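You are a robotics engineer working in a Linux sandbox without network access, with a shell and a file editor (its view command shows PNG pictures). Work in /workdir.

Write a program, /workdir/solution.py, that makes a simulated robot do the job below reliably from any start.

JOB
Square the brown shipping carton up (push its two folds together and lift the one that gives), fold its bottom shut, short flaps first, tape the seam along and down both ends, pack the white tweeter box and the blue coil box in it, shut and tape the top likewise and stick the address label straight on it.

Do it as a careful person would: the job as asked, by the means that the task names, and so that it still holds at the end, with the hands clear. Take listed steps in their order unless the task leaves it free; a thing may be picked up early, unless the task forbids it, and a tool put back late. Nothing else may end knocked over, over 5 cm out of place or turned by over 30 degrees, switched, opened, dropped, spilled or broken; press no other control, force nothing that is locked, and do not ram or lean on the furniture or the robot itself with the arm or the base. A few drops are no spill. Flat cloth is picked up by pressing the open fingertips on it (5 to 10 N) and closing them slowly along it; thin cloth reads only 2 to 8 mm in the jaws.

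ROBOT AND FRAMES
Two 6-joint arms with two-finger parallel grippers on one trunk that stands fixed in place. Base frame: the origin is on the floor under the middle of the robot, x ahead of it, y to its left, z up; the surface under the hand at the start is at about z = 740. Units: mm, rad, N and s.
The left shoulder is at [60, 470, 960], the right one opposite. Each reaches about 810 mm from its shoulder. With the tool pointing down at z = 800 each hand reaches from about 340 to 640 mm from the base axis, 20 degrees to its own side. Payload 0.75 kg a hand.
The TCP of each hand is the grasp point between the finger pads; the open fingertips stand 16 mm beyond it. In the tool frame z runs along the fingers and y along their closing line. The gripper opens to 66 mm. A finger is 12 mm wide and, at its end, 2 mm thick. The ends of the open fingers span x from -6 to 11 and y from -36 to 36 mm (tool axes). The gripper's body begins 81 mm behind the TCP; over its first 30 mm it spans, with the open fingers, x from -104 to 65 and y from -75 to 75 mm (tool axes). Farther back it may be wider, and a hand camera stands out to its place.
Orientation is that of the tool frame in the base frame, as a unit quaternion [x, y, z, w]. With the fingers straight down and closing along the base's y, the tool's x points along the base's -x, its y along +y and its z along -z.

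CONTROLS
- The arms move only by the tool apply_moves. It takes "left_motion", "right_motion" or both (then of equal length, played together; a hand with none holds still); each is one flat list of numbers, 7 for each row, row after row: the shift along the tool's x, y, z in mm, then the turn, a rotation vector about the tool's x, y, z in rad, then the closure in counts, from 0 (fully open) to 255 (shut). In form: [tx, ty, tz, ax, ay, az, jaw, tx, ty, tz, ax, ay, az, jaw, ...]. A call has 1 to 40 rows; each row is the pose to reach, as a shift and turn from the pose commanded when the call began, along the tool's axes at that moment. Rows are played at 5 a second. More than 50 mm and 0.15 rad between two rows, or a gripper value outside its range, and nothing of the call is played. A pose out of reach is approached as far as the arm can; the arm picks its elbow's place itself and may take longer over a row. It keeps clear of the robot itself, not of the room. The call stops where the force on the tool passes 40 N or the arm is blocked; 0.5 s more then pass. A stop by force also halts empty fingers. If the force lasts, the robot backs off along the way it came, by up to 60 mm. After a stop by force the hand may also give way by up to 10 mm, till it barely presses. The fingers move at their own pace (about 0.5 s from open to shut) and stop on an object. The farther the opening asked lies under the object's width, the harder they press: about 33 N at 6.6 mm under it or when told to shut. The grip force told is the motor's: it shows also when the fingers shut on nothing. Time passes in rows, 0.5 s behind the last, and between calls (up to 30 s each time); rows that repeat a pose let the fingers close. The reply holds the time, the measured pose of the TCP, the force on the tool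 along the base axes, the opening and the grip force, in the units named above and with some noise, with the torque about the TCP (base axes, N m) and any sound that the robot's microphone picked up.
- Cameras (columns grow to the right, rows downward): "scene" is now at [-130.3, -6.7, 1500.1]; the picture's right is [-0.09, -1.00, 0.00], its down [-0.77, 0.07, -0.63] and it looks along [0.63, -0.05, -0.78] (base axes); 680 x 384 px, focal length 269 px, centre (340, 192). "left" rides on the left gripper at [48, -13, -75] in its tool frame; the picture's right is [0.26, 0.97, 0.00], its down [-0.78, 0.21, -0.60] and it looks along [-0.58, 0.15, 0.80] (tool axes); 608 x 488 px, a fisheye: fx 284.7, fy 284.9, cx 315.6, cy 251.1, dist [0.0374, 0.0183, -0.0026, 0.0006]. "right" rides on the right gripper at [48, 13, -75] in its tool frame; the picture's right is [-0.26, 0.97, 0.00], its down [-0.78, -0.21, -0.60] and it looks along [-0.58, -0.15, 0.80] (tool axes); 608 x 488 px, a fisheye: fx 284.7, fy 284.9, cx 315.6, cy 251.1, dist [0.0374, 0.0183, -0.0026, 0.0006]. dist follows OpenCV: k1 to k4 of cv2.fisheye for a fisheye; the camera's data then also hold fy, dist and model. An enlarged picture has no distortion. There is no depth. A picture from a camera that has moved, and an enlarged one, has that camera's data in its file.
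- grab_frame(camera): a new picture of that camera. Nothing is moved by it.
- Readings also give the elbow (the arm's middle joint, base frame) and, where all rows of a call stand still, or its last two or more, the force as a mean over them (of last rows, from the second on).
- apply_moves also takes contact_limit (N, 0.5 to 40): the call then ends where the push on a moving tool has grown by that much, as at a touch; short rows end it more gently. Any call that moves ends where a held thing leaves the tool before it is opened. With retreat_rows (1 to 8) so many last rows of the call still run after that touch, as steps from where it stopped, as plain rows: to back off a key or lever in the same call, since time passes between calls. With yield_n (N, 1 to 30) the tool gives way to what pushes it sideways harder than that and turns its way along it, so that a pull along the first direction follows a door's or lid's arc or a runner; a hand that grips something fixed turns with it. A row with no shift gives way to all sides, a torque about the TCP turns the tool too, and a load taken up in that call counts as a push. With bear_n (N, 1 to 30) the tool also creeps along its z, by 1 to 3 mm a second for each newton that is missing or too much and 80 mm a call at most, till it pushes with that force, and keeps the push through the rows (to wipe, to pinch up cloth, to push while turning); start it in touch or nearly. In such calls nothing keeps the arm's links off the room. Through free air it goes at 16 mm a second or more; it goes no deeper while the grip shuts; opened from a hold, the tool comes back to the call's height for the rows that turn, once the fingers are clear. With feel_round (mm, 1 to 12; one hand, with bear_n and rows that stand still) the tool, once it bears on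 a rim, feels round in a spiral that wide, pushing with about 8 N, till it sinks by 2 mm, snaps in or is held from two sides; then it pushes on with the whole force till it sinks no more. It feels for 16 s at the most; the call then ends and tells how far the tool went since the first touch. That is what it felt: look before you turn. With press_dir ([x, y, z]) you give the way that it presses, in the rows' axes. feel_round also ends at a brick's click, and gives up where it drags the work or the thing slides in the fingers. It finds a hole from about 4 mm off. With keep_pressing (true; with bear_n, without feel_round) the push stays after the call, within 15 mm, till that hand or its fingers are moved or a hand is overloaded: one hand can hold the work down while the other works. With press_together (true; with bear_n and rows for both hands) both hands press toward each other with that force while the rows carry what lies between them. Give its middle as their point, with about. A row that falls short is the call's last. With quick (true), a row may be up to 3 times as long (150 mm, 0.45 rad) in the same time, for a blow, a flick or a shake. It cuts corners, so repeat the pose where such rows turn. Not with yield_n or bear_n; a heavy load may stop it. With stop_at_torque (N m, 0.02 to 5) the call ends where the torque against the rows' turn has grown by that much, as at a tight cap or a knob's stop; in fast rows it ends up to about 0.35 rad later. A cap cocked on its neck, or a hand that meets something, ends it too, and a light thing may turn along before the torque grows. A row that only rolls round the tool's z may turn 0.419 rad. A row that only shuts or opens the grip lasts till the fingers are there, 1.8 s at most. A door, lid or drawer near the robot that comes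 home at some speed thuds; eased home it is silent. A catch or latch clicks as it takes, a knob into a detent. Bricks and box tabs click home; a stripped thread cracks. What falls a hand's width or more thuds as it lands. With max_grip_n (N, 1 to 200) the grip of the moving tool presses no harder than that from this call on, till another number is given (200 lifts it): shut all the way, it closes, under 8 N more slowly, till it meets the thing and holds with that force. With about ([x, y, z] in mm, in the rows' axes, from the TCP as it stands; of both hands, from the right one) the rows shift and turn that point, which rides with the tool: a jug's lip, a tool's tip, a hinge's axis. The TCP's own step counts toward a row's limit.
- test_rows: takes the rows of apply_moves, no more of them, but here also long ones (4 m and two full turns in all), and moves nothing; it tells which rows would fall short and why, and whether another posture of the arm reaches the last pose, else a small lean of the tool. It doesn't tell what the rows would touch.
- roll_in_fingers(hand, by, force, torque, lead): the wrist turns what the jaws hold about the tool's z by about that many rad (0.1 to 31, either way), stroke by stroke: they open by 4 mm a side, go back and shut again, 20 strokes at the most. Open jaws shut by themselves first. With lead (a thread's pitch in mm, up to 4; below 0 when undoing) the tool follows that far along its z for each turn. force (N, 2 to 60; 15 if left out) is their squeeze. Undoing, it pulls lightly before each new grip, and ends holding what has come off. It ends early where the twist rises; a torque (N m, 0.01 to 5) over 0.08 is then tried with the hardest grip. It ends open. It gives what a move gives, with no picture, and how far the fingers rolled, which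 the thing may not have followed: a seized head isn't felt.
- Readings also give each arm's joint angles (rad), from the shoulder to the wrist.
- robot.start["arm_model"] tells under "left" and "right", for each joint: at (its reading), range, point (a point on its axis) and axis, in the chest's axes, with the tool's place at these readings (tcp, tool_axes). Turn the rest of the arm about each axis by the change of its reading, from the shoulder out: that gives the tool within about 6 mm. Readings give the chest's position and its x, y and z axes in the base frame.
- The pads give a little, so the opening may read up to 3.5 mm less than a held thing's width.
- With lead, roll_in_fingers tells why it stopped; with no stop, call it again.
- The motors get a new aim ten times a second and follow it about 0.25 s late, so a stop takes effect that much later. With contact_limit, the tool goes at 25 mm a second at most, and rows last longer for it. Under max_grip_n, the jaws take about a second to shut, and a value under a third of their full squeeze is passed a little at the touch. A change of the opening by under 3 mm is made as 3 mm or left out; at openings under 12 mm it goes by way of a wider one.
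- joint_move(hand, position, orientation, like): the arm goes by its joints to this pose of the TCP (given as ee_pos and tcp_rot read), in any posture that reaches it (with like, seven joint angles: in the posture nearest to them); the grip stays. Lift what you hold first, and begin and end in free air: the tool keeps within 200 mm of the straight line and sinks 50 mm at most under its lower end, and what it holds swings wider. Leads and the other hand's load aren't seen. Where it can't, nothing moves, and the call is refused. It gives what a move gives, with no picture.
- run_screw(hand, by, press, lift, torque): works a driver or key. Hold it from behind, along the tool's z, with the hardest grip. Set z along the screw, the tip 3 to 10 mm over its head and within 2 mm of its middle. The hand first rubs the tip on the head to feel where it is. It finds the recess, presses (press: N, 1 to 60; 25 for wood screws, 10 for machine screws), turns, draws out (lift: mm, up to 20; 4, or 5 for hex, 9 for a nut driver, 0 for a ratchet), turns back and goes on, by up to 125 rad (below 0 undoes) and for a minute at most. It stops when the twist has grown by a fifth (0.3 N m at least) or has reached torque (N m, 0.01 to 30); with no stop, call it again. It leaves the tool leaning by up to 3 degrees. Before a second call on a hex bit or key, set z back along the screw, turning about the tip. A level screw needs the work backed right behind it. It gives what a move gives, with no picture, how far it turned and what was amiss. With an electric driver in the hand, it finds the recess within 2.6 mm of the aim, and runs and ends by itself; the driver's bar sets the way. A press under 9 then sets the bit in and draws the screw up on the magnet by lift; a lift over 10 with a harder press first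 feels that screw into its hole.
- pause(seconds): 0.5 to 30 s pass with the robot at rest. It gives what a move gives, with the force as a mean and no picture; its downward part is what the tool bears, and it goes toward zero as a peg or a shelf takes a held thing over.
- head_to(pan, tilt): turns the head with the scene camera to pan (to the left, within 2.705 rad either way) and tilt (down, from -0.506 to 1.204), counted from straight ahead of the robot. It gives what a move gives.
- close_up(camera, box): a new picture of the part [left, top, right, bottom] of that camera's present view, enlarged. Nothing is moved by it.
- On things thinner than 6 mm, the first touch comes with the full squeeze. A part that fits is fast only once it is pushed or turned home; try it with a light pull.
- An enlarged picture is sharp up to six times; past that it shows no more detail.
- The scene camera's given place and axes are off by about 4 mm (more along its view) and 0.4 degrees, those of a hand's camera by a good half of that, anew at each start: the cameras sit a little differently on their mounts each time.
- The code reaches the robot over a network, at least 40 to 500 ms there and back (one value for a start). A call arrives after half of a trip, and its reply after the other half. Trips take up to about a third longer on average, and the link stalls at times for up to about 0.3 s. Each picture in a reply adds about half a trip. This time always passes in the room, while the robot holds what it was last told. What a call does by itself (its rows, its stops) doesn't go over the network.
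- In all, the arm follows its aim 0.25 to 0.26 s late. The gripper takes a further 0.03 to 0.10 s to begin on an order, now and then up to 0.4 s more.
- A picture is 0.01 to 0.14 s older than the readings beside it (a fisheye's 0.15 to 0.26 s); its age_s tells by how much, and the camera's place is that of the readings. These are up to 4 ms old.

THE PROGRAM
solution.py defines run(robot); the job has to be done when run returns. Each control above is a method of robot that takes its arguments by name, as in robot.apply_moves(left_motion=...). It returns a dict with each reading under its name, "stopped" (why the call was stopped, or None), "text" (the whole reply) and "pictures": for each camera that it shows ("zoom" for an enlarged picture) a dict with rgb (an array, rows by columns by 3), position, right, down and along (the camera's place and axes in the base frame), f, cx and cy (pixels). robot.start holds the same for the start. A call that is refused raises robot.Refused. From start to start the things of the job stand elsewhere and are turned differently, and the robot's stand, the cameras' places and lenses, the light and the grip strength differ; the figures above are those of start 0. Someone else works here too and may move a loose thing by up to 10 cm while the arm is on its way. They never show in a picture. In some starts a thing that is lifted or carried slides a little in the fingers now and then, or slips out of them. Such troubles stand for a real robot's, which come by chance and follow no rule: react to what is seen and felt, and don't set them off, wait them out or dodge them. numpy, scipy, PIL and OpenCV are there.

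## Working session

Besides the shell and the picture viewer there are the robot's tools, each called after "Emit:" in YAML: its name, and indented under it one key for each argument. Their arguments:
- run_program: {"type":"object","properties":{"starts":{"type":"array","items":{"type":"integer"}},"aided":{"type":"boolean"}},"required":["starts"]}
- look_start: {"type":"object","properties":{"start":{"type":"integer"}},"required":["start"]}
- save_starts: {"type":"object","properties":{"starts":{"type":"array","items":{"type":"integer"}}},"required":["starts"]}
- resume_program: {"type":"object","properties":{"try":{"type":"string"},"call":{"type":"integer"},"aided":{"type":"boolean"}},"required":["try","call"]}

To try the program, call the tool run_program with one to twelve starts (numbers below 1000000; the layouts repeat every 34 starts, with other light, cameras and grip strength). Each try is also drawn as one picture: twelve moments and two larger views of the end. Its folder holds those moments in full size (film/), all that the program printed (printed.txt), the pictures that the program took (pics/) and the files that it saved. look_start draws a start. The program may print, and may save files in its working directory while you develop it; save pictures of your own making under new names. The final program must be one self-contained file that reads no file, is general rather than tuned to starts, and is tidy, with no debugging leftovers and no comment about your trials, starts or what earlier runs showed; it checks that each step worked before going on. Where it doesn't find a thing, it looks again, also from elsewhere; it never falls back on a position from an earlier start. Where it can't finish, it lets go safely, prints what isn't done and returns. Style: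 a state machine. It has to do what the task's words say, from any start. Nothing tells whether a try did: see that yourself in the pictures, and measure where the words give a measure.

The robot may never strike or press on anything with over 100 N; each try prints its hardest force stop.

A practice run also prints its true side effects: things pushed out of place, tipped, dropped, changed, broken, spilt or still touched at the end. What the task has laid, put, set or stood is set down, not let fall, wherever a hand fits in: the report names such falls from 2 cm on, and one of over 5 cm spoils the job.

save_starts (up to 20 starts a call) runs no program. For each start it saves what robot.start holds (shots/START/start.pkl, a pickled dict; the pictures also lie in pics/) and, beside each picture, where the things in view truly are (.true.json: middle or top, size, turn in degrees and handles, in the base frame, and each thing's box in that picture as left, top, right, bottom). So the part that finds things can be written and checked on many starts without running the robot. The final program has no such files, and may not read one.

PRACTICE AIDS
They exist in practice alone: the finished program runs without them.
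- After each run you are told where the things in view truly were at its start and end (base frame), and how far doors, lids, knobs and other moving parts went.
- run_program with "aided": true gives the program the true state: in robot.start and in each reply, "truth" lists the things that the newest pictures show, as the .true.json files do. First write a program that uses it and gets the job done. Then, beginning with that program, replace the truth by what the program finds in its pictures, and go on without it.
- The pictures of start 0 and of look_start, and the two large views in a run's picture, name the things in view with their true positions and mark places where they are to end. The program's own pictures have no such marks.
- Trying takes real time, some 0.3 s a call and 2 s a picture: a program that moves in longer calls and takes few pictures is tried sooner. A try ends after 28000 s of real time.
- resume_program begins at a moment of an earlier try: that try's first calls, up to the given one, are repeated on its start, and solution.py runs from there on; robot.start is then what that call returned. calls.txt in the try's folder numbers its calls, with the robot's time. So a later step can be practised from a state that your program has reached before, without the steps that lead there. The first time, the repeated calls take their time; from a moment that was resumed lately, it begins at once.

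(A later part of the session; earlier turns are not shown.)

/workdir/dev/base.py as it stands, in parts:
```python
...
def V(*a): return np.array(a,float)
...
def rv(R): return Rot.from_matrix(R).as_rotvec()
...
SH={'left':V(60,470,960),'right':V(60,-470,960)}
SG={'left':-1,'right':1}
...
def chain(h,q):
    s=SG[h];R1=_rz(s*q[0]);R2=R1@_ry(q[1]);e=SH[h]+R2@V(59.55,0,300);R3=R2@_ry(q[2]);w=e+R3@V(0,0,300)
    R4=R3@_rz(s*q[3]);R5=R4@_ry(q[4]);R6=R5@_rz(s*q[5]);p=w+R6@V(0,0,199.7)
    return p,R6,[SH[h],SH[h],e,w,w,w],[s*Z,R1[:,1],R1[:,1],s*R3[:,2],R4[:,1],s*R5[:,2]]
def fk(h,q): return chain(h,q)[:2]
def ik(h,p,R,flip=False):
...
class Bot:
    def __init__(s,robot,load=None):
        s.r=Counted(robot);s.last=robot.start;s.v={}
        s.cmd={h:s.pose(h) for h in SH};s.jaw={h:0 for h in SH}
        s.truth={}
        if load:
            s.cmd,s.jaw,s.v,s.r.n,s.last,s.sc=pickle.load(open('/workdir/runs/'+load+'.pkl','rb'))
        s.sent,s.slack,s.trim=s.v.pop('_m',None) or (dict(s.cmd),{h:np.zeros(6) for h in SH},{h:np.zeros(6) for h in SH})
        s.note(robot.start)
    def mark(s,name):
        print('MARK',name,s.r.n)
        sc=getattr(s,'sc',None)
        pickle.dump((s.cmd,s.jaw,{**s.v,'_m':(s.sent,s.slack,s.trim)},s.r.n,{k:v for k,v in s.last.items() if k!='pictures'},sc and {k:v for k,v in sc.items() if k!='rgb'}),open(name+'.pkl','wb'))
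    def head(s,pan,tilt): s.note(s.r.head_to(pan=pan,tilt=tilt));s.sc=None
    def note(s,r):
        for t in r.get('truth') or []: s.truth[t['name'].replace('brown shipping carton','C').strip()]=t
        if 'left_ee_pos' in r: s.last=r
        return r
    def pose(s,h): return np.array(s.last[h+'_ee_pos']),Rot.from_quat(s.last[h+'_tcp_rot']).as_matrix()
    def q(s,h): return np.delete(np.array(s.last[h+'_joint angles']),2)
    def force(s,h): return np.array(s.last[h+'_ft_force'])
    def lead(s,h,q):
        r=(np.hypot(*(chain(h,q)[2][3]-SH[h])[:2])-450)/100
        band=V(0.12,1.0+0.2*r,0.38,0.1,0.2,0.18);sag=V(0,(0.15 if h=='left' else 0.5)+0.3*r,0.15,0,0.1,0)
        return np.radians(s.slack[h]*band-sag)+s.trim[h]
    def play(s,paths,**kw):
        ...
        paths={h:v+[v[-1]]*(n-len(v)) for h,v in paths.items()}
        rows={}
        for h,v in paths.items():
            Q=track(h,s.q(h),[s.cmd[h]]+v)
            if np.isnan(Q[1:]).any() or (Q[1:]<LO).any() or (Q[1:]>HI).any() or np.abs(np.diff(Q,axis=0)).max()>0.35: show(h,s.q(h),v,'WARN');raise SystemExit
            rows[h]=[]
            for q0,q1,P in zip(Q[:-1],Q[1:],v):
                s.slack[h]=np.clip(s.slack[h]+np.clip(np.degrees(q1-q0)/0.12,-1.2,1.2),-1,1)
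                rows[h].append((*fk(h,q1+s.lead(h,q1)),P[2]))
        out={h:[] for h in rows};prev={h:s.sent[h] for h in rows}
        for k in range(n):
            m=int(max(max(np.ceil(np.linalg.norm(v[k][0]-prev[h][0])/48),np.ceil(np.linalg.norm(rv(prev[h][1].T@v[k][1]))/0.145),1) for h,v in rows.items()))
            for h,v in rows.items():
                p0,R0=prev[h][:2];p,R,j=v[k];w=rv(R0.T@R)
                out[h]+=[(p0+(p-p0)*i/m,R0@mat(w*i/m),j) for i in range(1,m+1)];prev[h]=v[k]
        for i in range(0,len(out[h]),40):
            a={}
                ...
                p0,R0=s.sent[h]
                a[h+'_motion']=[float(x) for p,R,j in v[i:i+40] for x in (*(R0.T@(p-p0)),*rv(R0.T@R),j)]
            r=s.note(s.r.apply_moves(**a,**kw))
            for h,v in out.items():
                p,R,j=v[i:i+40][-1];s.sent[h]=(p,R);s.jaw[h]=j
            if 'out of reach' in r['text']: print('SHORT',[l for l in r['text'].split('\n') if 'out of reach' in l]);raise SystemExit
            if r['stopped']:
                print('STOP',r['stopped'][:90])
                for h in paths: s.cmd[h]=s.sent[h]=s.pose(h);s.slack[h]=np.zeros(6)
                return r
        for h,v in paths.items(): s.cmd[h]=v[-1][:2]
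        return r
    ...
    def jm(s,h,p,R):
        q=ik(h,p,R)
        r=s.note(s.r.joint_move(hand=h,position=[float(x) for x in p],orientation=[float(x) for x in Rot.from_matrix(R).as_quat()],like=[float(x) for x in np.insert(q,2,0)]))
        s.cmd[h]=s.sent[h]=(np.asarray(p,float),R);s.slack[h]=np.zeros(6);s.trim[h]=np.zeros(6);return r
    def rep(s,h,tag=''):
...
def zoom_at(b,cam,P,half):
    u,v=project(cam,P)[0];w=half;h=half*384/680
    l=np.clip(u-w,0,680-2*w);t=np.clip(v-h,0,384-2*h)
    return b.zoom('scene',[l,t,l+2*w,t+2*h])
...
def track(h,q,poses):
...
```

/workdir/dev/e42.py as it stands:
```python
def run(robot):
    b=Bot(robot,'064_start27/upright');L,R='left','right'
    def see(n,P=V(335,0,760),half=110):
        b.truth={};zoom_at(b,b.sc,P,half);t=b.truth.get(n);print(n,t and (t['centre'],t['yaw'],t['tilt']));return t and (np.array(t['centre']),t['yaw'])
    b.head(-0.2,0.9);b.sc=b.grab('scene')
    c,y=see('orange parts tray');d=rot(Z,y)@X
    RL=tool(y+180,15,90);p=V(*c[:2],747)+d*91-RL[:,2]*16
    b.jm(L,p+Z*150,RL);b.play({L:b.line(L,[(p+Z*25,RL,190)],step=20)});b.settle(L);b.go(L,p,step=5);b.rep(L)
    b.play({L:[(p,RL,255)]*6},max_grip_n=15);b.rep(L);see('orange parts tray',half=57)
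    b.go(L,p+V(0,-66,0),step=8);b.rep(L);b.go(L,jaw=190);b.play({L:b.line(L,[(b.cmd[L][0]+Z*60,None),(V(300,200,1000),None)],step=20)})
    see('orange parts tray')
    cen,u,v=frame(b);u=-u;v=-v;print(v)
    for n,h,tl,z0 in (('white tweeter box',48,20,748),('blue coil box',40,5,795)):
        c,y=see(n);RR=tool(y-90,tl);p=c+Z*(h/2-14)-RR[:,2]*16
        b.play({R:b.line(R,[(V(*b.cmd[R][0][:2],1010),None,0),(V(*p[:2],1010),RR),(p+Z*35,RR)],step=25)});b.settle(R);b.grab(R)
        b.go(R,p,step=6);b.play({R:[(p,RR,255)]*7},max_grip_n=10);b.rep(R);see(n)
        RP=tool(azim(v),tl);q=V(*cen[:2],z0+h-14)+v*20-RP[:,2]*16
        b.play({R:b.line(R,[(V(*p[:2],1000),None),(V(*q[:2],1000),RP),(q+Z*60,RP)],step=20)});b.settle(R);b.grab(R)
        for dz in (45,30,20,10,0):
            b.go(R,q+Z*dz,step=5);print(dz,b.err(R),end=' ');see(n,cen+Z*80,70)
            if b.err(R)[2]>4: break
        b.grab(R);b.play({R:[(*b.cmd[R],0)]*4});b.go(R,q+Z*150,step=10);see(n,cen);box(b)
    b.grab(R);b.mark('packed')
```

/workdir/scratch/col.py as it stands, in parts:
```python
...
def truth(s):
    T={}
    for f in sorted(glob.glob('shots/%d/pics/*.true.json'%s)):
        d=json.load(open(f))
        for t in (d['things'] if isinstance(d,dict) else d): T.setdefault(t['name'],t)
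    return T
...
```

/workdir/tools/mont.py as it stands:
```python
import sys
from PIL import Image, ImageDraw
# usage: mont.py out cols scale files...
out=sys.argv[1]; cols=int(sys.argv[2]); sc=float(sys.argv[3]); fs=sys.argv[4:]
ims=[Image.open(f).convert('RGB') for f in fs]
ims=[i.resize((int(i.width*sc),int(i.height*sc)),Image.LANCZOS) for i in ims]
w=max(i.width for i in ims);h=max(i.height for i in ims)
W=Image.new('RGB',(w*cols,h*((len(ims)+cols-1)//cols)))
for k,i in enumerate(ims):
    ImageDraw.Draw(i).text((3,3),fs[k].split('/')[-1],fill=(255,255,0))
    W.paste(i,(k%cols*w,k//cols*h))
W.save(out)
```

View /workdir/start0/pics/000_scene.png

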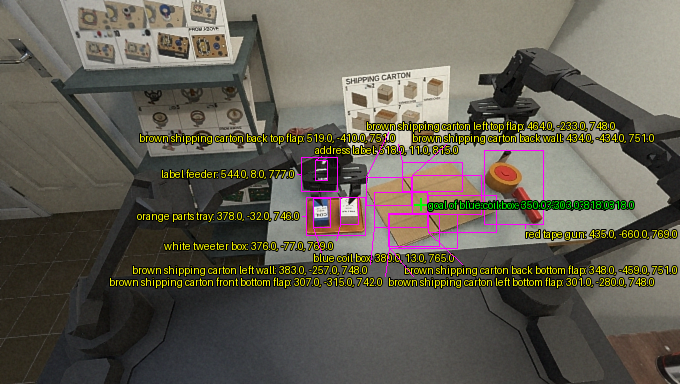

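```bash
cd /workdir; cat > scratch/he2.py <<'EOF'
import sys;sys.path.insert(0,'dev')
from see import *
np.set_printoptions(precision=2)
H=pickle.load(open('scratch/he.pkl','rb'))
def jac(h,q):
    p,R,pts,ax=chain(h,q)
    return np.array([np.r_[np.cross(a,p-o)*np.pi/180,a] for o,a in zip(pts,ax)]).T,p,R,pts,ax
def grav(h,q):
    p,R,pts,ax=chain(h,q)
    e,w=pts[2],pts[3]
    ms=[(1,(SH[h]+e)/2,0.8),(2,e+(w-e)*0.4,0.75),(4,w+(p-w)*0.45,1.0)]
    t=np.zeros(6)
    for i in range(6):
        for j,c,m in ms:
            if j>=i or (j==4): t[i]+=np.cross((c-pts[i])/1000,-9.81*m*Z)@ax[i]
    return t
def feats(h,q,sl,terms):
    J,p,R,pts,ax=jac(h,q);cols=[];sg=[];nm=[]
    cam=R@V(48,13*SG[h],-75)
    for i in range(6): cols.append(J[:,i]);sg.append(2);nm.append('o%d'%i)
    for i in range(3): cols.append(np.r_[R[:,i],0,0,0]);sg.append(2.5);nm.append('ct%d'%i)
    for i in range(3): cols.append(np.r_[np.cross(R[:,i],-cam)*np.pi/180,R[:,i]]);sg.append(0.25);nm.append('cr%d'%i)
    t=grav(h,q)
    if 'g' in terms:
        for i in range(1,5): cols.append(J[:,i]*t[i]);sg.append(1);nm.append('g%d'%i)
    if 's' in terms:
        for i in range(6): cols.append(J[:,i]*sl[i]);sg.append(1);nm.append('s%d'%i)
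    if 't' in terms:
        for i in range(3,5): cols.append(J[:,i]*np.tanh(t[i]/0.05));sg.append(1);nm.append('t%d'%i)
    if 'q' in terms:
        for i in range(6): cols.append(J[:,i]*q[i]);sg.append(1);nm.append('q%d'%i)
    if 'b' in terms:
        for i in range(3): cols.append(np.eye(6)[i]);sg.append(3);nm.append('b%d'%i)
        for i in range(2): cols.append(np.r_[np.cross(np.eye(3)[i],p-SH[h])*np.pi/180,np.eye(3)[i]]);sg.append(1);nm.append('br%d'%i)
    return np.array(cols).T,np.array(sg),nm
def solve(S,terms):
    A=0;bb=0
    Fs=[feats(h,q,sl,terms) for h,q,sl,x,fr,n,C in S];sg=Fs[0][1]
    Ws=[np.linalg.inv(C*2+np.diag([.5,.5,.5,.1,.1,.1])**2) for h,q,sl,x,fr,n,C in S];w=np.ones(len(S))
    for it in range(5):
        A=np.diag(1/sg**2)+sum(k*F.T@W@F for k,(F,_,_),W in zip(w,Fs,Ws));bb=sum(k*F.T@W@s[3] for k,(F,_,_),W,s in zip(w,Fs,Ws,S))
        th=np.linalg.solve(A,bb);r=np.array([s[3]-F@th for (F,_,_),s in zip(Fs,S)]);chi=np.array([e@W@e for e,W in zip(r,Ws)])
        w=1/(1+chi/20)
    return th,r,chi,Fs[0][2],np.sqrt(np.diag(np.linalg.inv(A)))
if __name__=='__main__':
  for terms in ('','g','gs','gt','gq','gb','gstqb'):
    out=[]
    for st in H:
        for h in SH:
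            S=[s for s in H[st] if s[0]==h and s[4]>0.5]
            th,r,chi,nm,sd=solve(S,terms)
            out.append('%d:%.0f'%(len(S),np.median(chi)))
            if terms in('gs',): print(st,h,' '.join('%s=%.2f'%(a,b) for a,b in zip(nm,th)),'| rms',np.median(np.abs(r),0)*1.48)
    print(terms,out)
EOF
python3 scratch/he2.py
```

```text
 ['22:3', '22:6', '22:3', '22:3', '22:3', '22:6']
g ['22:3', '22:5', '22:3', '22:3', '22:3', '22:4']
27 left o0=0.73 o1=0.39 o2=0.16 o3=-1.87 o4=-0.44 o5=0.75 ct0=-1.58 ct1=1.95 ct2=2.84 cr0=-0.10 cr1=0.03 cr2=-0.02 g1=-0.01 g2=-0.05 g3=-0.11 g4=0.05 s0=-0.01 s1=0.00 s2=-0.18 s3=-0.02 s4=0.11 s5=-0.04 | rms [2.81 1.77 0.98 0.24 0.85 0.21]
27 right o0=0.95 o1=0.49 o2=0.41 o3=-1.59 o4=-0.79 o5=0.49 ct0=1.59 ct1=-0.36 ct2=-2.47 cr0=-0.07 cr1=0.01 cr2=0.01 g1=-0.00 g2=-0.21 g3=0.33 g4=0.31 s0=0.01 s1=-0.01 s2=0.10 s3=0.02 s4=0.20 s5=0.07 | rms [4.47 1.92 1.04 0.25 0.94 0.23]
22 left o0=0.12 o1=1.37 o2=-1.51 o3=-1.15 o4=1.63 o5=-3.49 ct0=-1.13 ct1=0.09 ct2=-0.15 cr0=0.09 cr1=-0.10 cr2=0.06 g1=-0.05 g2=0.05 g3=-0.35 g4=-0.21 s0=-0.01 s1=-0.01 s2=-0.05 s3=-0.02 s4=-0.41 s5=-0.00 | rms [2.86 1.7  1.74 0.36 0.83 0.14]
22 right o0=-0.43 o1=-0.15 o2=0.06 o3=1.72 o4=-1.00 o5=4.22 ct0=-2.05 ct1=0.49 ct2=0.33 cr0=0.17 cr1=0.21 cr2=0.06 g1=0.04 g2=0.05 g3=0.39 g4=-0.05 s0=-0.03 s1=0.06 s2=0.02 s3=0.10 s4=0.25 s5=0.01 | rms [1.1  1.61 2.47 0.28 0.36 0.14]
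3 left o0=1.19 o1=1.30 o2=-1.28 o3=-3.66 o4=1.14 o5=-2.02 ct0=0.33 ct1=1.40 ct2=-1.17 cr0=0.11 cr1=-0.34 cr2=0.02 g1=-0.06 g2=0.13 g3=-0.01 g4=-0.27 s0=-0.00 s1=-0.00 s2=-0.42 s3=-0.02 s4=-0.29 s5=-0.06 | rms [2.29 1.41 1.39 0.27 0.63 0.15]
3 right o0=-0.10 o1=1.11 o2=-0.50 o3=-1.13 o4=1.93 o5=1.42 ct0=-1.57 ct1=-0.21 ct2=3.84 cr0=0.11 cr1=0.15 cr2=0.02 g1=-0.12 g2=-0.12 g3=0.26 g4=0.30 s0=-0.00 s1=0.03 s2=-0.12 s3=0.02 s4=-0.48 s5=-0.05 | rms [1.82 2.36 1.38 0.37 0.35 0.18]
gs ['22:3', '22:5', '22:3', '22:3', '22:3', '22:3']
gt ['22:3', '22:4', '22:3', '22:3', '22:3', '22:3']
gq ['22:3', '22:5', '22:3', '22:3', '22:2', '22:3']
gb ['22:2', '22:2', '22:2', '22:3', '22:2', '22:2']
gstqb ['22:1', '22:2', '22:2', '22:2', '22:2', '22:2']
```

```bash
cd /workdir
cat > scratch/he3.py <<'EOF'
from he2 import *
for st in H:
    for h in SH:
        S=[s for s in H[st] if s[0]==h and s[4]>0.5]
        th,r,chi,nm,sd=solve(S,'');print(st,h,th.round(2).tolist())
        J=jac(h,S[0][1])[0]
        for k in range(3):
            sub=S[k*7:k*7+7];t2=solve(sub,'')[0]
            print('   ',np.abs([jac(h,s[1])[0][:3]@(t2-th)[:6] for s in S]).mean(0),end='')
        print()
    print([ (s[0],s[3].round(1).tolist()) for s in H[st] if s[0]=='zoom'])
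EOF
cd scratch; sed -i 's#scratch/he.pkl#/workdir/scratch/he.pkl#; s#insert(0,.dev.)#insert(0,"/workdir/dev")#' he2.py; python3 he3.py; cat ../tools/ls_starts.py; cat ../tools/mk.sh ../tools/last.sh ../tools/mock.py
```

```text
27 left [0.74, 0.28, -0.17, -1.89, -0.56, 0.77, -1.56, 1.95, 2.93, -0.1, 0.03, -0.02]
    [0.25 0.13 0.3 ]    [0.12 0.21 0.83]    [0.7  0.16 1.03]
27 right [0.96, 0.5, -0.19, -1.57, -1.06, 0.53, 1.56, -0.3, -2.89, -0.06, 0.01, 0.01]
    [0.82 0.33 0.2 ]    [0.27 0.24 0.93]    [1.08 1.02 1.31]
[('zoom', [1.4, 0.2, -1.4, 0.0, 0.1, 0.1]), ('zoom', [1.2, 0.7, -1.5, 0.1, 0.2, 0.2]), ('zoom', [2.3, 0.1, -1.0, 0.1, 0.1, -0.1])]
22 left [0.12, 0.82, -1.27, -1.16, 2.0, -3.49, -1.23, 0.12, 0.75, 0.1, -0.09, 0.06]
    [0.13 0.18 0.09]    [0.26 0.43 0.12]    [0.08 0.17 0.25]
22 right [-0.45, 0.24, 0.17, 1.77, -1.22, 4.18, -2.0, 0.52, 0.08, 0.18, 0.18, 0.06]
    [0.25 0.26 0.11]    [0.1  0.14 0.14]    [0.46 0.09 0.58]
[('zoom', [-1.9, 2.0, 0.4, -0.1, 0.3, 0.3]), ('zoom', [-2.6, 1.8, 0.9, -0.2, 0.3, 0.3]), ('zoom', [-1.1, 1.8, 0.1, -0.1, 0.3, 0.3])]
3 left [1.19, 0.71, -1.07, -3.66, 1.32, -2.02, 0.26, 1.45, -0.66, 0.13, -0.34, 0.02]
    [0.62 0.61 0.65]    [0.67 0.1  0.49]    [0.19 0.42 0.64]
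3 right [-0.06, 0.28, -0.79, -1.15, 2.25, 1.46, -1.21, 0.01, 4.08, 0.15, 0.1, 0.02]
    [0.37 0.07 0.13]    [0.52 0.34 0.25]    [0.98 0.5  0.51]
[('zoom', [-0.7, 2.3, 1.1, 0.0, 0.2, 0.3]), ('zoom', [-1.0, 2.1, 1.0, -0.0, 0.2, 0.3]), ('zoom', [0.4, 2.4, 0.7, 0.1, 0.2, 0.2])]
import json,pickle,numpy as np
for s in range(34):
    T={}
    for c in ('scene','left','right'):
        for t in json.load(open(f'shots/{s}/pics/000_{c}.true.json'))['things']: T[t['name']]=t
    st=pickle.load(open(f'shots/{s}/start.pkl','rb'))
    def f(n):
        t=T.get(n)
        if not t: return 'none'
        return '%s y%s s%s'%([int(x) for x in t.get('centre',t.get('top'))],int(t.get('yaw')),[int(x) for x in t['size']])
    print(s,'C',f('brown shipping carton'),'I',f('brown shipping carton inside'),'G',f('red tape gun'))
    print('     W',f('white tweeter box'),'B',f('blue coil box'),'L',f('address label'))
    print('     ',st['left_ee_pos'],st['right_ee_pos'],st['head pan, tilt'],st['chest position'], [n for n in T if 'carton' not in n and n not in ('red tape gun','white tweeter box','blue coil box','address label','label feeder','orange parts tray')])
#!/bin/bash
cd /workdir; cat dev/base.py "$@" > solution.py; python3 -m py_compile solution.py
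#!/bin/bash
# montage of last n pictures of latest run: last.sh n cols scale [pattern]
cd /workdir; d=$(ls -d runs/* | tail -1); echo $d; python3 tools/mont.py scratch/m.png ${2:-3} ${3:-0.7} $(ls $d/pics/*${4}*.png | grep -v 000_ | tail -${1:-9})
"""kinematic dry run of solution.py: python3 tools/mock.py START"""
import sys,pickle,runpy,json,os,glob;sys.path.insert(0,'/workdir/dev')
from base import *
class Mock:
    class Refused(Exception): pass
    def __init__(s,n):
        s.start=pickle.load(open(f'/workdir/shots/{n}/start.pkl','rb'));s.st=dict(s.start);s.n=0
        T={}
        for f in glob.glob(f'/workdir/shots/{n}/pics/*.true.json'):
            d=json.load(open(f))
            for t in (d['things'] if isinstance(d,dict) else d): T[t['name']]=t
        s.st['truth']=s.start['truth']=list(T.values());s.st['stopped']=None
    def pose(s,h): return np.array(s.st[h+'_ee_pos']),Rot.from_quat(s.st[h+'_tcp_rot']).as_matrix()
    def put(s,h,p,R,q=None):
        if q is None: q=track(h,np.delete(s.st[h+'_joint angles'],2),[(p,R)])[0]
        s.st[h+'_ee_pos']=list(p);s.st[h+'_tcp_rot']=list(Rot.from_matrix(R).as_quat());s.st[h+'_joint angles']=list(np.insert(q,2,0))
    def out(s): s.n+=1;return dict(s.st)
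    def apply_moves(s,**k):
        for h in SH:
            if h+'_motion' in k:
                r=np.array(k[h+'_motion']).reshape(-1,7);p,R=s.pose(h)
                for x in r: s.put(h,p+R@x[:3],R@mat(x[3:6]))
        return s.out()
    def joint_move(s,hand,position,orientation,like=None): s.put(hand,np.array(position),Rot.from_quat(orientation).as_matrix(),np.delete(like,2));return s.out()
    def pause(s,**k): return s.out()
    head_to=grab_frame=pause
    def close_up(s,**k): r=s.out();r['pictures']={'zoom':r['pictures']['scene']};return r
m=Mock(int(sys.argv[1]));os.chdir('/workdir/scratch');runpy.run_path('/workdir/solution.py')['run'](m);print('mock ok, calls',m.n)
```

```bash
cd /workdir; cp dev/base.py dev/base_old.py; python3 - <<'EOF'
s=open('dev/base.py').read()
s=s.replace("""        s.cmd={h:s.pose(h) for h in SH};s.jaw={h:0 for h in SH}
""","""        s.off={'left':np.radians([0.74,0.28,-0.17,-1.89,-0.56,0.77]),'right':np.radians([0.96,0.5,-0.19,-1.57,-1.06,0.53])}
        s.cmd={h:s.pose(h) for h in SH};s.jaw={h:0 for h in SH}
""")
s=s.replace("""        s.note(robot.start)
    def mark""","""        s.note(robot.start)
        if not load: s.sent={h:fk(h,s.q(h)-s.off[h]) for h in SH}
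        elif not s.v.get('cal'): s.cmd={h:fk(h,track(h,s.q(h),[s.cmd[h]])[0]+s.off[h]) for h in SH}
        s.v['cal']=1
    def mark""")
s=s.replace("""return np.array(s.last[h+'_ee_pos']),Rot.from_quat(s.last[h+'_tcp_rot']).as_matrix()""","return fk(h,s.q(h))")
s=s.replace("""np.delete(np.array(s.last[h+'_joint angles']),2)""","""np.delete(np.array(s.last[h+'_joint angles']),2)+s.off[h]""")
s=s.replace("fk(h,q1+s.lead(h,q1))","fk(h,q1+s.lead(h,q1)-s.off[h])")
s=s.replace("s.cmd[h]=s.sent[h]=s.pose(h);s.slack[h]=np.zeros(6)\n                return r","s.cmd[h]=s.pose(h);s.sent[h]=fk(h,s.q(h)-s.off[h]);s.slack[h]=np.zeros(6)\n                return r")
s=s.replace("""        q=ik(h,p,R)
        r=s.note""","""        q=ik(h,p,R)-s.off[h];s.cmd[h]=(np.asarray(p,float),R);p,R=fk(h,q)
        r=s.note""")
s=s.replace("s.cmd[h]=s.sent[h]=(np.asarray(p,float),R);s.slack","s.sent[h]=(p,R);s.slack")
open('dev/base.py','w').write(s)
import sys;sys.path.insert(0,'dev')
from base import *
import pickle
st=pickle.load(open('shots/27/start.pkl','rb'))
for h in SH:
    p,R=fk(h,np.delete(st[h+'_joint angles'],2));print(p-st[h+'_ee_pos'],np.degrees(rv(R.T@Rot.from_quat(st[h+'_tcp_rot']).as_matrix())))
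print(st['text'][:1500])
EOF
sed -i "s/b.grab(R);b.mark('packed')/b.grab(R);b.mark('packed');snap(b,cen,80)/" dev/e42.py; tools/mk.sh dev/e42.py
```

```text
[0.3 0.4 0.8] [-0.1 -0.  -0. ]
[-0.2  0.1 -0. ] [-0.  -0.1  0.1]
clock: 0.0
left_ee_pos: [352.9, 21.9, 979.3]
left_tcp_rot: [0.0, 1.0, 0.007, -0.004]
left_ft_force: [0.1, 0.9, 1.1]
left_moment: [-0.05, -0.05, -0.04]
left_finger_gap: 66.0
left_grasp_force: 0.1
left_joint angles: [0.991, 0.705, 0.0, 0.766, 0.0, 1.686, 0.991]
left_elbow: [191.0, 269.1, 1150.0]
right_ee_pos: [425.9, -382.9, 1026.8]
right_tcp_rot: [-0.001, 1.0, -0.001, -0.005]
right_ft_force: [0.1, 0.1, 0.5]
right_moment: [0.03, -0.03, -0.04]
right_finger_gap: 66.0
right_grasp_force: 0.0
right_joint angles: [0.234, 0.068, 0.0, 1.599, 0.0, 1.487, 0.23]
right_elbow: [137.9, -452.2, 1255.0]
chest position: [-0.1, -0.0, 960.0]
chest axes: [[1.0, 0.0, 0.0], [0.0, 1.0, 0.0], [0.0, 0.0, 1.0]]
head pan, tilt: [0.077, 0.949]
```

Emit:
resume_program:
  try: "064_start27"
  call: 311
  aided: true

```text
start 27: the program crashed; ended at 843 s after 3 calls; force stops 0; side effects: none; picture: runs/068_start27/film.png
truly, at the start (base frame, mm): brown shipping carton middle [383.0, -249.0, 742.0], turned -73.0 degrees; white tweeter box middle [339.0, 22.0, 769.0], turned 93.0 degrees; brown shipping carton inside top [340.0, -262.0, 818.0], turned -73.0 degrees; blue coil box middle [330.0, 111.0, 765.0], turned 97.0 degrees; address label middle [507.0, 14.0, 815.0], turned -123.0 degrees; orange parts tray middle [335.0, 66.0, 746.0], turned 95.0 degrees; label feeder middle [529.0, -1.0, 777.0], turned -123.0 degrees; brown shipping carton back wall middle [427.0, -392.0, 751.0], turned to 178.0 degrees (shut 90.0, open 0.0); brown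 shipping carton back top flap middle [512.0, -365.0, 751.0], turned to 0.0 degrees (shut 90.0, open 0.0); brown shipping carton back bottom flap middle [343.0, -418.0, 751.0], turned to 0.0 degrees (shut 90.0, open 0.0); brown shipping carton left top flap middle [453.0, -190.0, 748.0], turned to 0.0 degrees (shut 90.0, open 0.0); brown shipping carton left wall middle [372.0, -215.0, 748.0], turned to 2.0 degrees (shut 90.0, open 0.0); brown shipping carton front top flap middle [467.0, -222.0, 742.0], turned to 0.0 degrees (shut 90.0, open 0.0); brown shipping carton front bottom flap middle [298.0, -275.0, 742.0], turned to 0.0 degrees (shut 90.0, open 0.0); red tape gun middle [460.0, -595.0, 769.0], turned 10.0 degrees; brown shipping carton left bottom flap middle [291.0, -241.0, 748.0], turned to 0.0 degrees (shut 90.0, open 0.0)
truly, at the end (base frame, mm): brown shipping carton middle [249.0, -241.0, 792.0], turned 86.0 degrees; white tweeter box middle [335.0, 41.0, 769.0], turned 77.0 degrees; brown shipping carton inside top [325.0, -247.0, 748.0], turned 86.0 degrees; blue coil box middle [330.0, 111.0, 765.0], turned 97.0 degrees; address label middle [507.0, 14.0, 815.0], turned -123.0 degrees; brown shipping carton back top flap middle [403.0, -247.0, 881.0], turned to -0.4 degrees (shut 90.0, open 0.0); brown shipping carton right top flap middle [334.0, -133.0, 877.0], turned to 1.3 degrees (shut 90.0, open 0.0); brown shipping carton left top flap middle [317.0, -356.0, 877.0], turned to -1.0 degrees (shut 90.0, open 0.0); brown shipping carton front top flap middle [249.0, -241.0, 881.0], turned to 0.9 degrees (shut 90.0, open 0.0); brown shipping carton back wall middle [403.0, -247.0, 792.0], turned to 92.4 degrees (shut 90.0, open 0.0); brown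 shipping carton right wall middle [334.0, -132.0, 792.0], turned to 87.6 degrees (shut 90.0, open 0.0); brown shipping carton left wall middle [317.0, -355.0, 792.0], turned to 87.6 degrees (shut 90.0, open 0.0); brown shipping carton back bottom flap middle [364.0, -244.0, 742.0], turned to 90.3 degrees (shut 90.0, open 0.0); brown shipping carton right bottom flap middle [333.0, -170.0, 748.0], turned to 94.1 degrees (shut 90.0, open 0.0); brown shipping carton left bottom flap middle [319.0, -317.0, 746.0], turned to 90.0 degrees (shut 90.0, open 0.0); brown shipping carton front bottom flap middle [287.0, -244.0, 742.0], turned to 90.1 degrees (shut 90.0, open 0.0)
truly, parts that move: brown shipping carton back wall turns from 90 (shut) to 0 (open) degrees: 178 at the start, 92.4 to 178 on the way, 92.4 at the end; brown shipping carton back top flap turns from 90 (shut) to 0 (open) degrees: 0 at the start, -0.4 to 0 on the way, -0.4 at the end; brown shipping carton back bottom flap turns from 90 (shut) to 0 (open) degrees: 0 at the start, 0 to 90.3 on the way, 90.3 at the end; brown shipping carton left top flap turns from 90 (shut) to 0 (open) degrees: 0 at the start, -1 to 0 on the way, -1 at the end; brown shipping carton left wall turns from 90 (shut) to 0 (open) degrees: 2 at the start, 2 to 87.6 on the way, 87.6 at the end; brown shipping carton front top flap turns from 90 (shut) to 0 (open) degrees: 0 at the start, 0 to 0.9 on the way, 0.9 at the end; brown shipping carton front bottom flap turns from 90 (shut) to 0 (open) degrees: 0 at the start, 0 to 90.1 on the way, 90.1 at the end; brown shipping carton left bottom flap turns from 90 (shut) to 0 (open) degrees: 0 at the start, 0 to 90 on the way, 90 at the end
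orange parts tray None
Traceback (most recent call last):
  File "solution.py", line 282, in run
    c,y=see('orange parts tray');d=rot(Z,y)@X
    ^^^
TypeError: cannot unpack non-iterable NoneType object
```

```bash
cd /workdir; sed -i "s/def see(n,P=V(335,0,760),half=110)/def see(n,P=V(335,35,760),half=57)/" dev/e42.py; tools/mk.sh dev/e42.py
```

```text
(no output)
```

Emit:
resume_program:
  try: "064_start27"
  call: 311
  aided: true

```text
start 27: the program crashed; ended at 843 s after 3 calls; force stops 0; side effects: none; picture: runs/069_start27/film.png
truly, at the start (base frame, mm): brown shipping carton middle [383.0, -249.0, 742.0], turned -73.0 degrees; white tweeter box middle [339.0, 22.0, 769.0], turned 93.0 degrees; brown shipping carton inside top [340.0, -262.0, 818.0], turned -73.0 degrees; blue coil box middle [330.0, 111.0, 765.0], turned 97.0 degrees; address label middle [507.0, 14.0, 815.0], turned -123.0 degrees; orange parts tray middle [335.0, 66.0, 746.0], turned 95.0 degrees; label feeder middle [529.0, -1.0, 777.0], turned -123.0 degrees; brown shipping carton back wall middle [427.0, -392.0, 751.0], turned to 178.0 degrees (shut 90.0, open 0.0); brown shipping carton back top flap middle [512.0, -365.0, 751.0], turned to 0.0 degrees (shut 90.0, open 0.0); brown shipping carton back bottom flap middle [343.0, -418.0, 751.0], turned to 0.0 degrees (shut 90.0, open 0.0); brown shipping carton left top flap middle [453.0, -190.0, 748.0], turned to 0.0 degrees (shut 90.0, open 0.0); brown shipping carton left wall middle [372.0, -215.0, 748.0], turned to 2.0 degrees (shut 90.0, open 0.0); brown shipping carton front top flap middle [467.0, -222.0, 742.0], turned to 0.0 degrees (shut 90.0, open 0.0); brown shipping carton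 front bottom flap middle [298.0, -275.0, 742.0], turned to 0.0 degrees (shut 90.0, open 0.0); red tape gun middle [460.0, -595.0, 769.0], turned 10.0 degrees; brown shipping carton left bottom flap middle [291.0, -241.0, 748.0], turned to 0.0 degrees (shut 90.0, open 0.0)
truly, at the end (base frame, mm): brown shipping carton middle [249.0, -241.0, 792.0], turned 86.0 degrees; white tweeter box middle [335.0, 41.0, 769.0], turned 77.0 degrees; brown shipping carton inside top [325.0, -247.0, 748.0], turned 86.0 degrees; blue coil box middle [330.0, 111.0, 765.0], turned 97.0 degrees; address label middle [507.0, 14.0, 815.0], turned -123.0 degrees; brown shipping carton back top flap middle [403.0, -247.0, 881.0], turned to -0.4 degrees (shut 90.0, open 0.0); brown shipping carton right top flap middle [334.0, -133.0, 877.0], turned to 1.3 degrees (shut 90.0, open 0.0); brown shipping carton left top flap middle [317.0, -356.0, 877.0], turned to -1.0 degrees (shut 90.0, open 0.0); brown shipping carton front top flap middle [249.0, -241.0, 881.0], turned to 0.9 degrees (shut 90.0, open 0.0); brown shipping carton back wall middle [403.0, -247.0, 792.0], turned to 92.4 degrees (shut 90.0, open 0.0); brown shipping carton right wall middle [334.0, -132.0, 792.0], turned to 87.6 degrees (shut 90.0, open 0.0); brown shipping carton left wall middle [317.0, -355.0, 792.0], turned to 87.6 degrees (shut 90.0, open 0.0); brown shipping carton back bottom flap middle [364.0, -244.0, 742.0], turned to 90.3 degrees (shut 90.0, open 0.0); brown shipping carton right bottom flap middle [333.0, -170.0, 748.0], turned to 94.1 degrees (shut 90.0, open 0.0); brown shipping carton left bottom flap middle [319.0, -317.0, 746.0], turned to 90.0 degrees (shut 90.0, open 0.0); brown shipping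 carton front bottom flap middle [287.0, -244.0, 742.0], turned to 90.1 degrees (shut 90.0, open 0.0)
truly, parts that move: brown shipping carton back wall turns from 90 (shut) to 0 (open) degrees: 178 at the start, 92.4 to 178 on the way, 92.4 at the end; brown shipping carton back top flap turns from 90 (shut) to 0 (open) degrees: 0 at the start, -0.4 to 0 on the way, -0.4 at the end; brown shipping carton back bottom flap turns from 90 (shut) to 0 (open) degrees: 0 at the start, 0 to 90.3 on the way, 90.3 at the end; brown shipping carton left top flap turns from 90 (shut) to 0 (open) degrees: 0 at the start, -1 to 0 on the way, -1 at the end; brown shipping carton left wall turns from 90 (shut) to 0 (open) degrees: 2 at the start, 2 to 87.6 on the way, 87.6 at the end; brown shipping carton front top flap turns from 90 (shut) to 0 (open) degrees: 0 at the start, 0 to 0.9 on the way, 0.9 at the end; brown shipping carton front bottom flap turns from 90 (shut) to 0 (open) degrees: 0 at the start, 0 to 90.1 on the way, 90.1 at the end; brown shipping carton left bottom flap turns from 90 (shut) to 0 (open) degrees: 0 at the start, 0 to 90 on the way, 90 at the end
orange parts tray None
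Traceback (most recent call last):
  File "solution.py", line 282, in run
    c,y=see('orange parts tray');d=rot(Z,y)@X
    ^^^
TypeError: cannot unpack non-iterable NoneType object
```

```bash
cd /workdir; cat runs/069_start27/calls.txt | tail -4 | cut -c1-200; cat runs/065_start27/printed.txt | head -20; tools/last.sh 2 2 1
```

```text
311 841.2 s close_up
312 842.6 s head_to
313 842.7 s grab_frame
314 842.9 s close_up
orange parts tray ([335.0, 67.0, 746.0], 95.0, 0)
 l p [328.8 158.6 772. ] err [ 2.1 -3.2  9.5] [-0.7 -0.5 -0.3] F [-2.6  3.3 19.6] gap 17.2
 l p [330.1 159.  769.8] err [ 3.4 -2.8  7.3] [-0.9 -0.4  0.1] F [-2.7  5.1 14.8] gap 0.0
orange parts tray ([336.0, 59.0, 746.0], 95.0, 0)
 l p [333.4  98.2 770.1] err [6.7 2.4 7.6] [-0.4 -0.3  0.7] F [-9.1 20.5 12.5] gap 0.0
orange parts tray ([340.0, -2.0, 746.0], 96.0, 0)
BOX  [ 326. -244.  792.] yaw 86.0 tilt 90 th [87.6] bb=90 fb=90 lb=90 rb=94 
[ 1.  -0.1 -0. ]
white tweeter box ([340.0, -26.0, 769.0], 77.0, 0)
 r p [337.6 -26.4 809.2] err [ 2.9 -1.6 15.2] [-0.5 -1.   0.8] F [-5.  -7.7 24.6] gap 44.7
white tweeter box ([344.0, -19.0, 768.0], 77.0, 0)
45 [ 0.8 -0.9  1.5] white tweeter box ([344.0, -18.0, 769.0], 77.0, 0)
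30 [1.1 0.2 1.1] white tweeter box ([344.0, -18.0, 769.0], 77.0, 0)
20 [1.2 0.2 1.7] white tweeter box ([344.0, -18.0, 769.0], 77.0, 0)
10 [ 0.7 -0.2  1. ] white tweeter box ([344.0, -18.0, 769.0], 77.0, 0)
0 [ 0.9 -0.5  1.2] white tweeter box ([344.0, -18.0, 769.0], 77.0, 0)
white tweeter box ([344.0, -18.0, 769.0], 77.0, 0)
BOX  [ 321.  -242.5  792. ] yaw 87.0 tilt 90 th [87.6] bb=90 fb=90 lb=90 rb=94 
blue coil box ([337.0, 46.0, 765.0], 97.0, 0)
WARN r min [ 47.  -7.  17. -19.  58.  55.] max [ 63.  56. 116.  -4. 108.  60.] step 25 NAN
runs/069_start27
```

View /workdir/scratch/m.png

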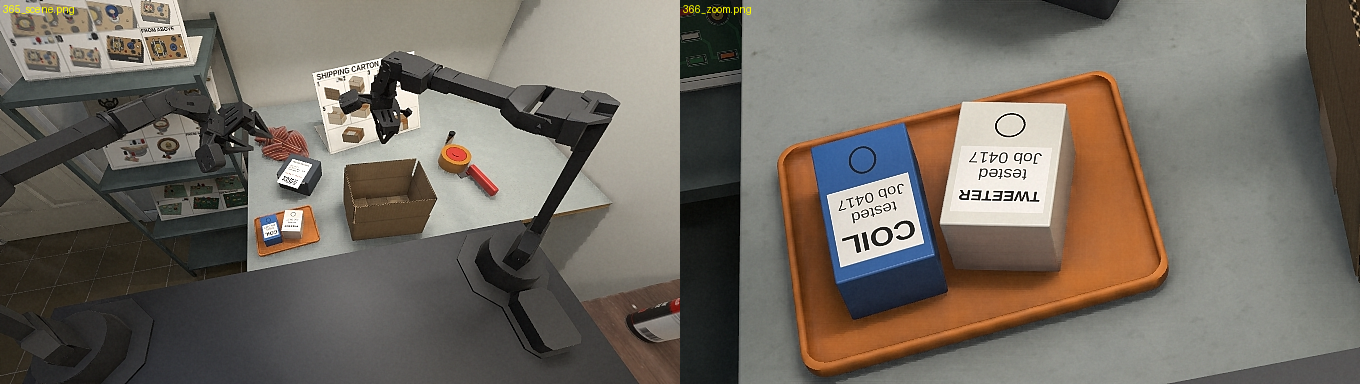

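```bash
cd /workdir; ls runs/069_start27 runs/069_start27/pics | head -30; diff dev/base_old.py dev/base.py | head -40; head -c 600 runs/069_start27/printed.txt
```

```text
runs/069_start27:
calls.txt
film
film.png
pics
printed.txt
solution.py

runs/069_start27/pics:
363_zoom.json
363_zoom.png
365_scene.json
365_scene.png
366_zoom.json
366_zoom.png
47a48
>         s.off={'left':np.radians([0.74,0.28,-0.17,-1.89,-0.56,0.77]),'right':np.radians([0.96,0.5,-0.19,-1.57,-1.06,0.53])}
53a55,57
>         if not load: s.sent={h:fk(h,s.q(h)-s.off[h]) for h in SH}
>         elif not s.v.get('cal'): s.cmd={h:fk(h,track(h,s.q(h),[s.cmd[h]])[0]+s.off[h]) for h in SH}
>         s.v['cal']=1
63,64c67,68
<     def pose(s,h): return np.array(s.last[h+'_ee_pos']),Rot.from_quat(s.last[h+'_tcp_rot']).as_matrix()
<     def q(s,h): return np.delete(np.array(s.last[h+'_joint angles']),2)
---
>     def pose(s,h): return fk(h,s.q(h))
>     def q(s,h): return np.delete(np.array(s.last[h+'_joint angles']),2)+s.off[h]
81c85
<                 rows[h].append((*fk(h,q1+s.lead(h,q1)),P[2]))
---
>                 rows[h].append((*fk(h,q1+s.lead(h,q1)-s.off[h]),P[2]))
99c103
<                 for h in paths: s.cmd[h]=s.sent[h]=s.pose(h);s.slack[h]=np.zeros(6)
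---
>                 for h in paths: s.cmd[h]=s.pose(h);s.sent[h]=fk(h,s.q(h)-s.off[h]);s.slack[h]=np.zeros(6)
125c129
<         q=ik(h,p,R)
---
>         q=ik(h,p,R)-s.off[h];s.cmd[h]=(np.asarray(p,float),R);p,R=fk(h,q)
127c131
<         s.cmd[h]=s.sent[h]=(np.asarray(p,float),R);s.slack[h]=np.zeros(6);s.trim[h]=np.zeros(6);return r
---
>         s.sent[h]=(p,R);s.slack[h]=np.zeros(6);s.trim[h]=np.zeros(6);return r
orange parts tray None
Traceback (most recent call last):
  File "solution.py", line 282, in run
    c,y=see('orange parts tray');d=rot(Z,y)@X
    ^^^
TypeError: cannot unpack non-iterable NoneType object
```

```bash
cd /workdir; diff runs/065_start27/solution.py solution.py | tail -12; head -3 runs/065_start27/calls.txt; grep -n -m3 aided runs/06[5-9]*/calls.txt; cat runs/069_start27/pics/366_zoom.json | head -c 700; sed -i "s/t=b.truth.get(n);print(n,/t=b.truth.get(n);t or print('have',list(b.truth),'truth' in b.last);print(n,/" dev/e42.py; tools/mk.sh dev/e42.py
```

```text
127c131
<         s.cmd[h]=s.sent[h]=(np.asarray(p,float),R);s.slack[h]=np.zeros(6);s.trim[h]=np.zeros(6);return r
---
>         s.sent[h]=(p,R);s.slack[h]=np.zeros(6);s.trim[h]=np.zeros(6);return r
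275c279
<     def see(n,P=V(335,0,760),half=110):
---
>     def see(n,P=V(335,35,760),half=57):
295c299
<     b.grab(R);b.mark('packed')
---
>     b.grab(R);b.mark('packed');snap(b,cen,80)
1 1.4 s head_to
2 1.5 s grab_frame
3 1.7 s close_up
{"position": [-132.3, -15.1, 1499.0], "right": [-0.1982, -0.9802, 0.0], "down": [-0.7686, 0.1554, -0.6206], "along": [0.6083, -0.123, -0.7841], "f": 1601.9, "cx": 605.8, "cy": -5.9, "age_s": 0.097}
```

Emit:
resume_program:
  try: "064_start27"
  call: 311
  aided: true

```text
start 27: the program crashed; ended at 843 s after 3 calls; force stops 0; side effects: none; picture: runs/070_start27/film.png
truly, at the start (base frame, mm): brown shipping carton middle [383.0, -249.0, 742.0], turned -73.0 degrees; white tweeter box middle [339.0, 22.0, 769.0], turned 93.0 degrees; brown shipping carton inside top [340.0, -262.0, 818.0], turned -73.0 degrees; blue coil box middle [330.0, 111.0, 765.0], turned 97.0 degrees; address label middle [507.0, 14.0, 815.0], turned -123.0 degrees; orange parts tray middle [335.0, 66.0, 746.0], turned 95.0 degrees; label feeder middle [529.0, -1.0, 777.0], turned -123.0 degrees; brown shipping carton back wall middle [427.0, -392.0, 751.0], turned to 178.0 degrees (shut 90.0, open 0.0); brown shipping carton back top flap middle [512.0, -365.0, 751.0], turned to 0.0 degrees (shut 90.0, open 0.0); brown shipping carton back bottom flap middle [343.0, -418.0, 751.0], turned to 0.0 degrees (shut 90.0, open 0.0); brown shipping carton left top flap middle [453.0, -190.0, 748.0], turned to 0.0 degrees (shut 90.0, open 0.0); brown shipping carton left wall middle [372.0, -215.0, 748.0], turned to 2.0 degrees (shut 90.0, open 0.0); brown shipping carton front top flap middle [467.0, -222.0, 742.0],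 turned to 0.0 degrees (shut 90.0, open 0.0); brown shipping carton front bottom flap middle [298.0, -275.0, 742.0], turned to 0.0 degrees (shut 90.0, open 0.0); red tape gun middle [460.0, -595.0, 769.0], turned 10.0 degrees; brown shipping carton left bottom flap middle [291.0, -241.0, 748.0], turned to 0.0 degrees (shut 90.0, open 0.0)
truly, at the end (base frame, mm): brown shipping carton middle [249.0, -241.0, 792.0], turned 86.0 degrees; white tweeter box middle [335.0, 41.0, 769.0], turned 77.0 degrees; brown shipping carton inside top [325.0, -247.0, 748.0], turned 86.0 degrees; blue coil box middle [330.0, 111.0, 765.0], turned 97.0 degrees; address label middle [507.0, 14.0, 815.0], turned -123.0 degrees; brown shipping carton back top flap middle [403.0, -247.0, 881.0], turned to -0.4 degrees (shut 90.0, open 0.0); brown shipping carton right top flap middle [334.0, -133.0, 877.0], turned to 1.3 degrees (shut 90.0, open 0.0); brown shipping carton left top flap middle [317.0, -356.0, 877.0], turned to -1.0 degrees (shut 90.0, open 0.0); brown shipping carton front top flap middle [249.0, -241.0, 881.0], turned to 0.9 degrees (shut 90.0, open 0.0); brown shipping carton back wall middle [403.0, -247.0, 792.0], turned to 92.4 degrees (shut 90.0, open 0.0); brown shipping carton right wall middle [334.0, -132.0, 792.0], turned to 87.6 degrees (shut 90.0, open 0.0); brown shipping carton left wall middle [317.0, -355.0, 792.0], turned to 87.6 degrees (shut 90.0, open 0.0); brown shipping carton back bottom flap middle [364.0, -244.0, 742.0], turned to 90.3 degrees (shut 90.0, open 0.0); brown shipping carton right bottom flap middle [333.0, -170.0, 748.0], turned to 94.1 degrees (shut 90.0, open 0.0); brown shipping carton left bottom flap middle [319.0, -317.0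, 746.0], turned to 90.0 degrees (shut 90.0, open 0.0); brown shipping carton front bottom flap middle [287.0, -244.0, 742.0], turned to 90.1 degrees (shut 90.0, open 0.0)
truly, parts that move: brown shipping carton back wall turns from 90 (shut) to 0 (open) degrees: 178 at the start, 92.4 to 178 on the way, 92.4 at the end; brown shipping carton back top flap turns from 90 (shut) to 0 (open) degrees: 0 at the start, -0.4 to 0 on the way, -0.4 at the end; brown shipping carton back bottom flap turns from 90 (shut) to 0 (open) degrees: 0 at the start, 0 to 90.3 on the way, 90.3 at the end; brown shipping carton left top flap turns from 90 (shut) to 0 (open) degrees: 0 at the start, -1 to 0 on the way, -1 at the end; brown shipping carton left wall turns from 90 (shut) to 0 (open) degrees: 2 at the start, 2 to 87.6 on the way, 87.6 at the end; brown shipping carton front top flap turns from 90 (shut) to 0 (open) degrees: 0 at the start, 0 to 0.9 on the way, 0.9 at the end; brown shipping carton front bottom flap turns from 90 (shut) to 0 (open) degrees: 0 at the start, 0 to 90.1 on the way, 90.1 at the end; brown shipping carton left bottom flap turns from 90 (shut) to 0 (open) degrees: 0 at the start, 0 to 90 on the way, 90 at the end
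have ['C', 'white tweeter box', 'C inside', 'blue coil box', 'address label', 'C back top flap', 'C right top flap', 'C left top flap', 'C front top flap', 'C back wall', 'C right wall', 'C left wall', 'C back bottom flap', 'C right bottom flap', 'C left bottom flap', 'C front bottom flap'] True
orange parts tray None
Traceback (most recent call last):
  File "solution.py", line 282, in run
    c,y=see('orange parts tray');d=rot(Z,y)@X
    ^^^
TypeError: cannot unpack non-iterable NoneType object
```

```bash
cd /workdir; python3 - <<'EOF'
s=open('dev/e42.py').read()
s=s.replace("b.truth={};zoom_at(b,b.sc,P,half);t=b.truth.get(n);t or print('have',list(b.truth),'truth' in b.last);print(n,","b.truth={};zoom_at(b,b.sc,P+(Y*70 if 'tray' in n else 0),half);t=b.truth.get(n);print(n,")
open('dev/e42.py','w').write(s)
EOF
tools/mk.sh dev/e42.py
```

```text
(no output)
```

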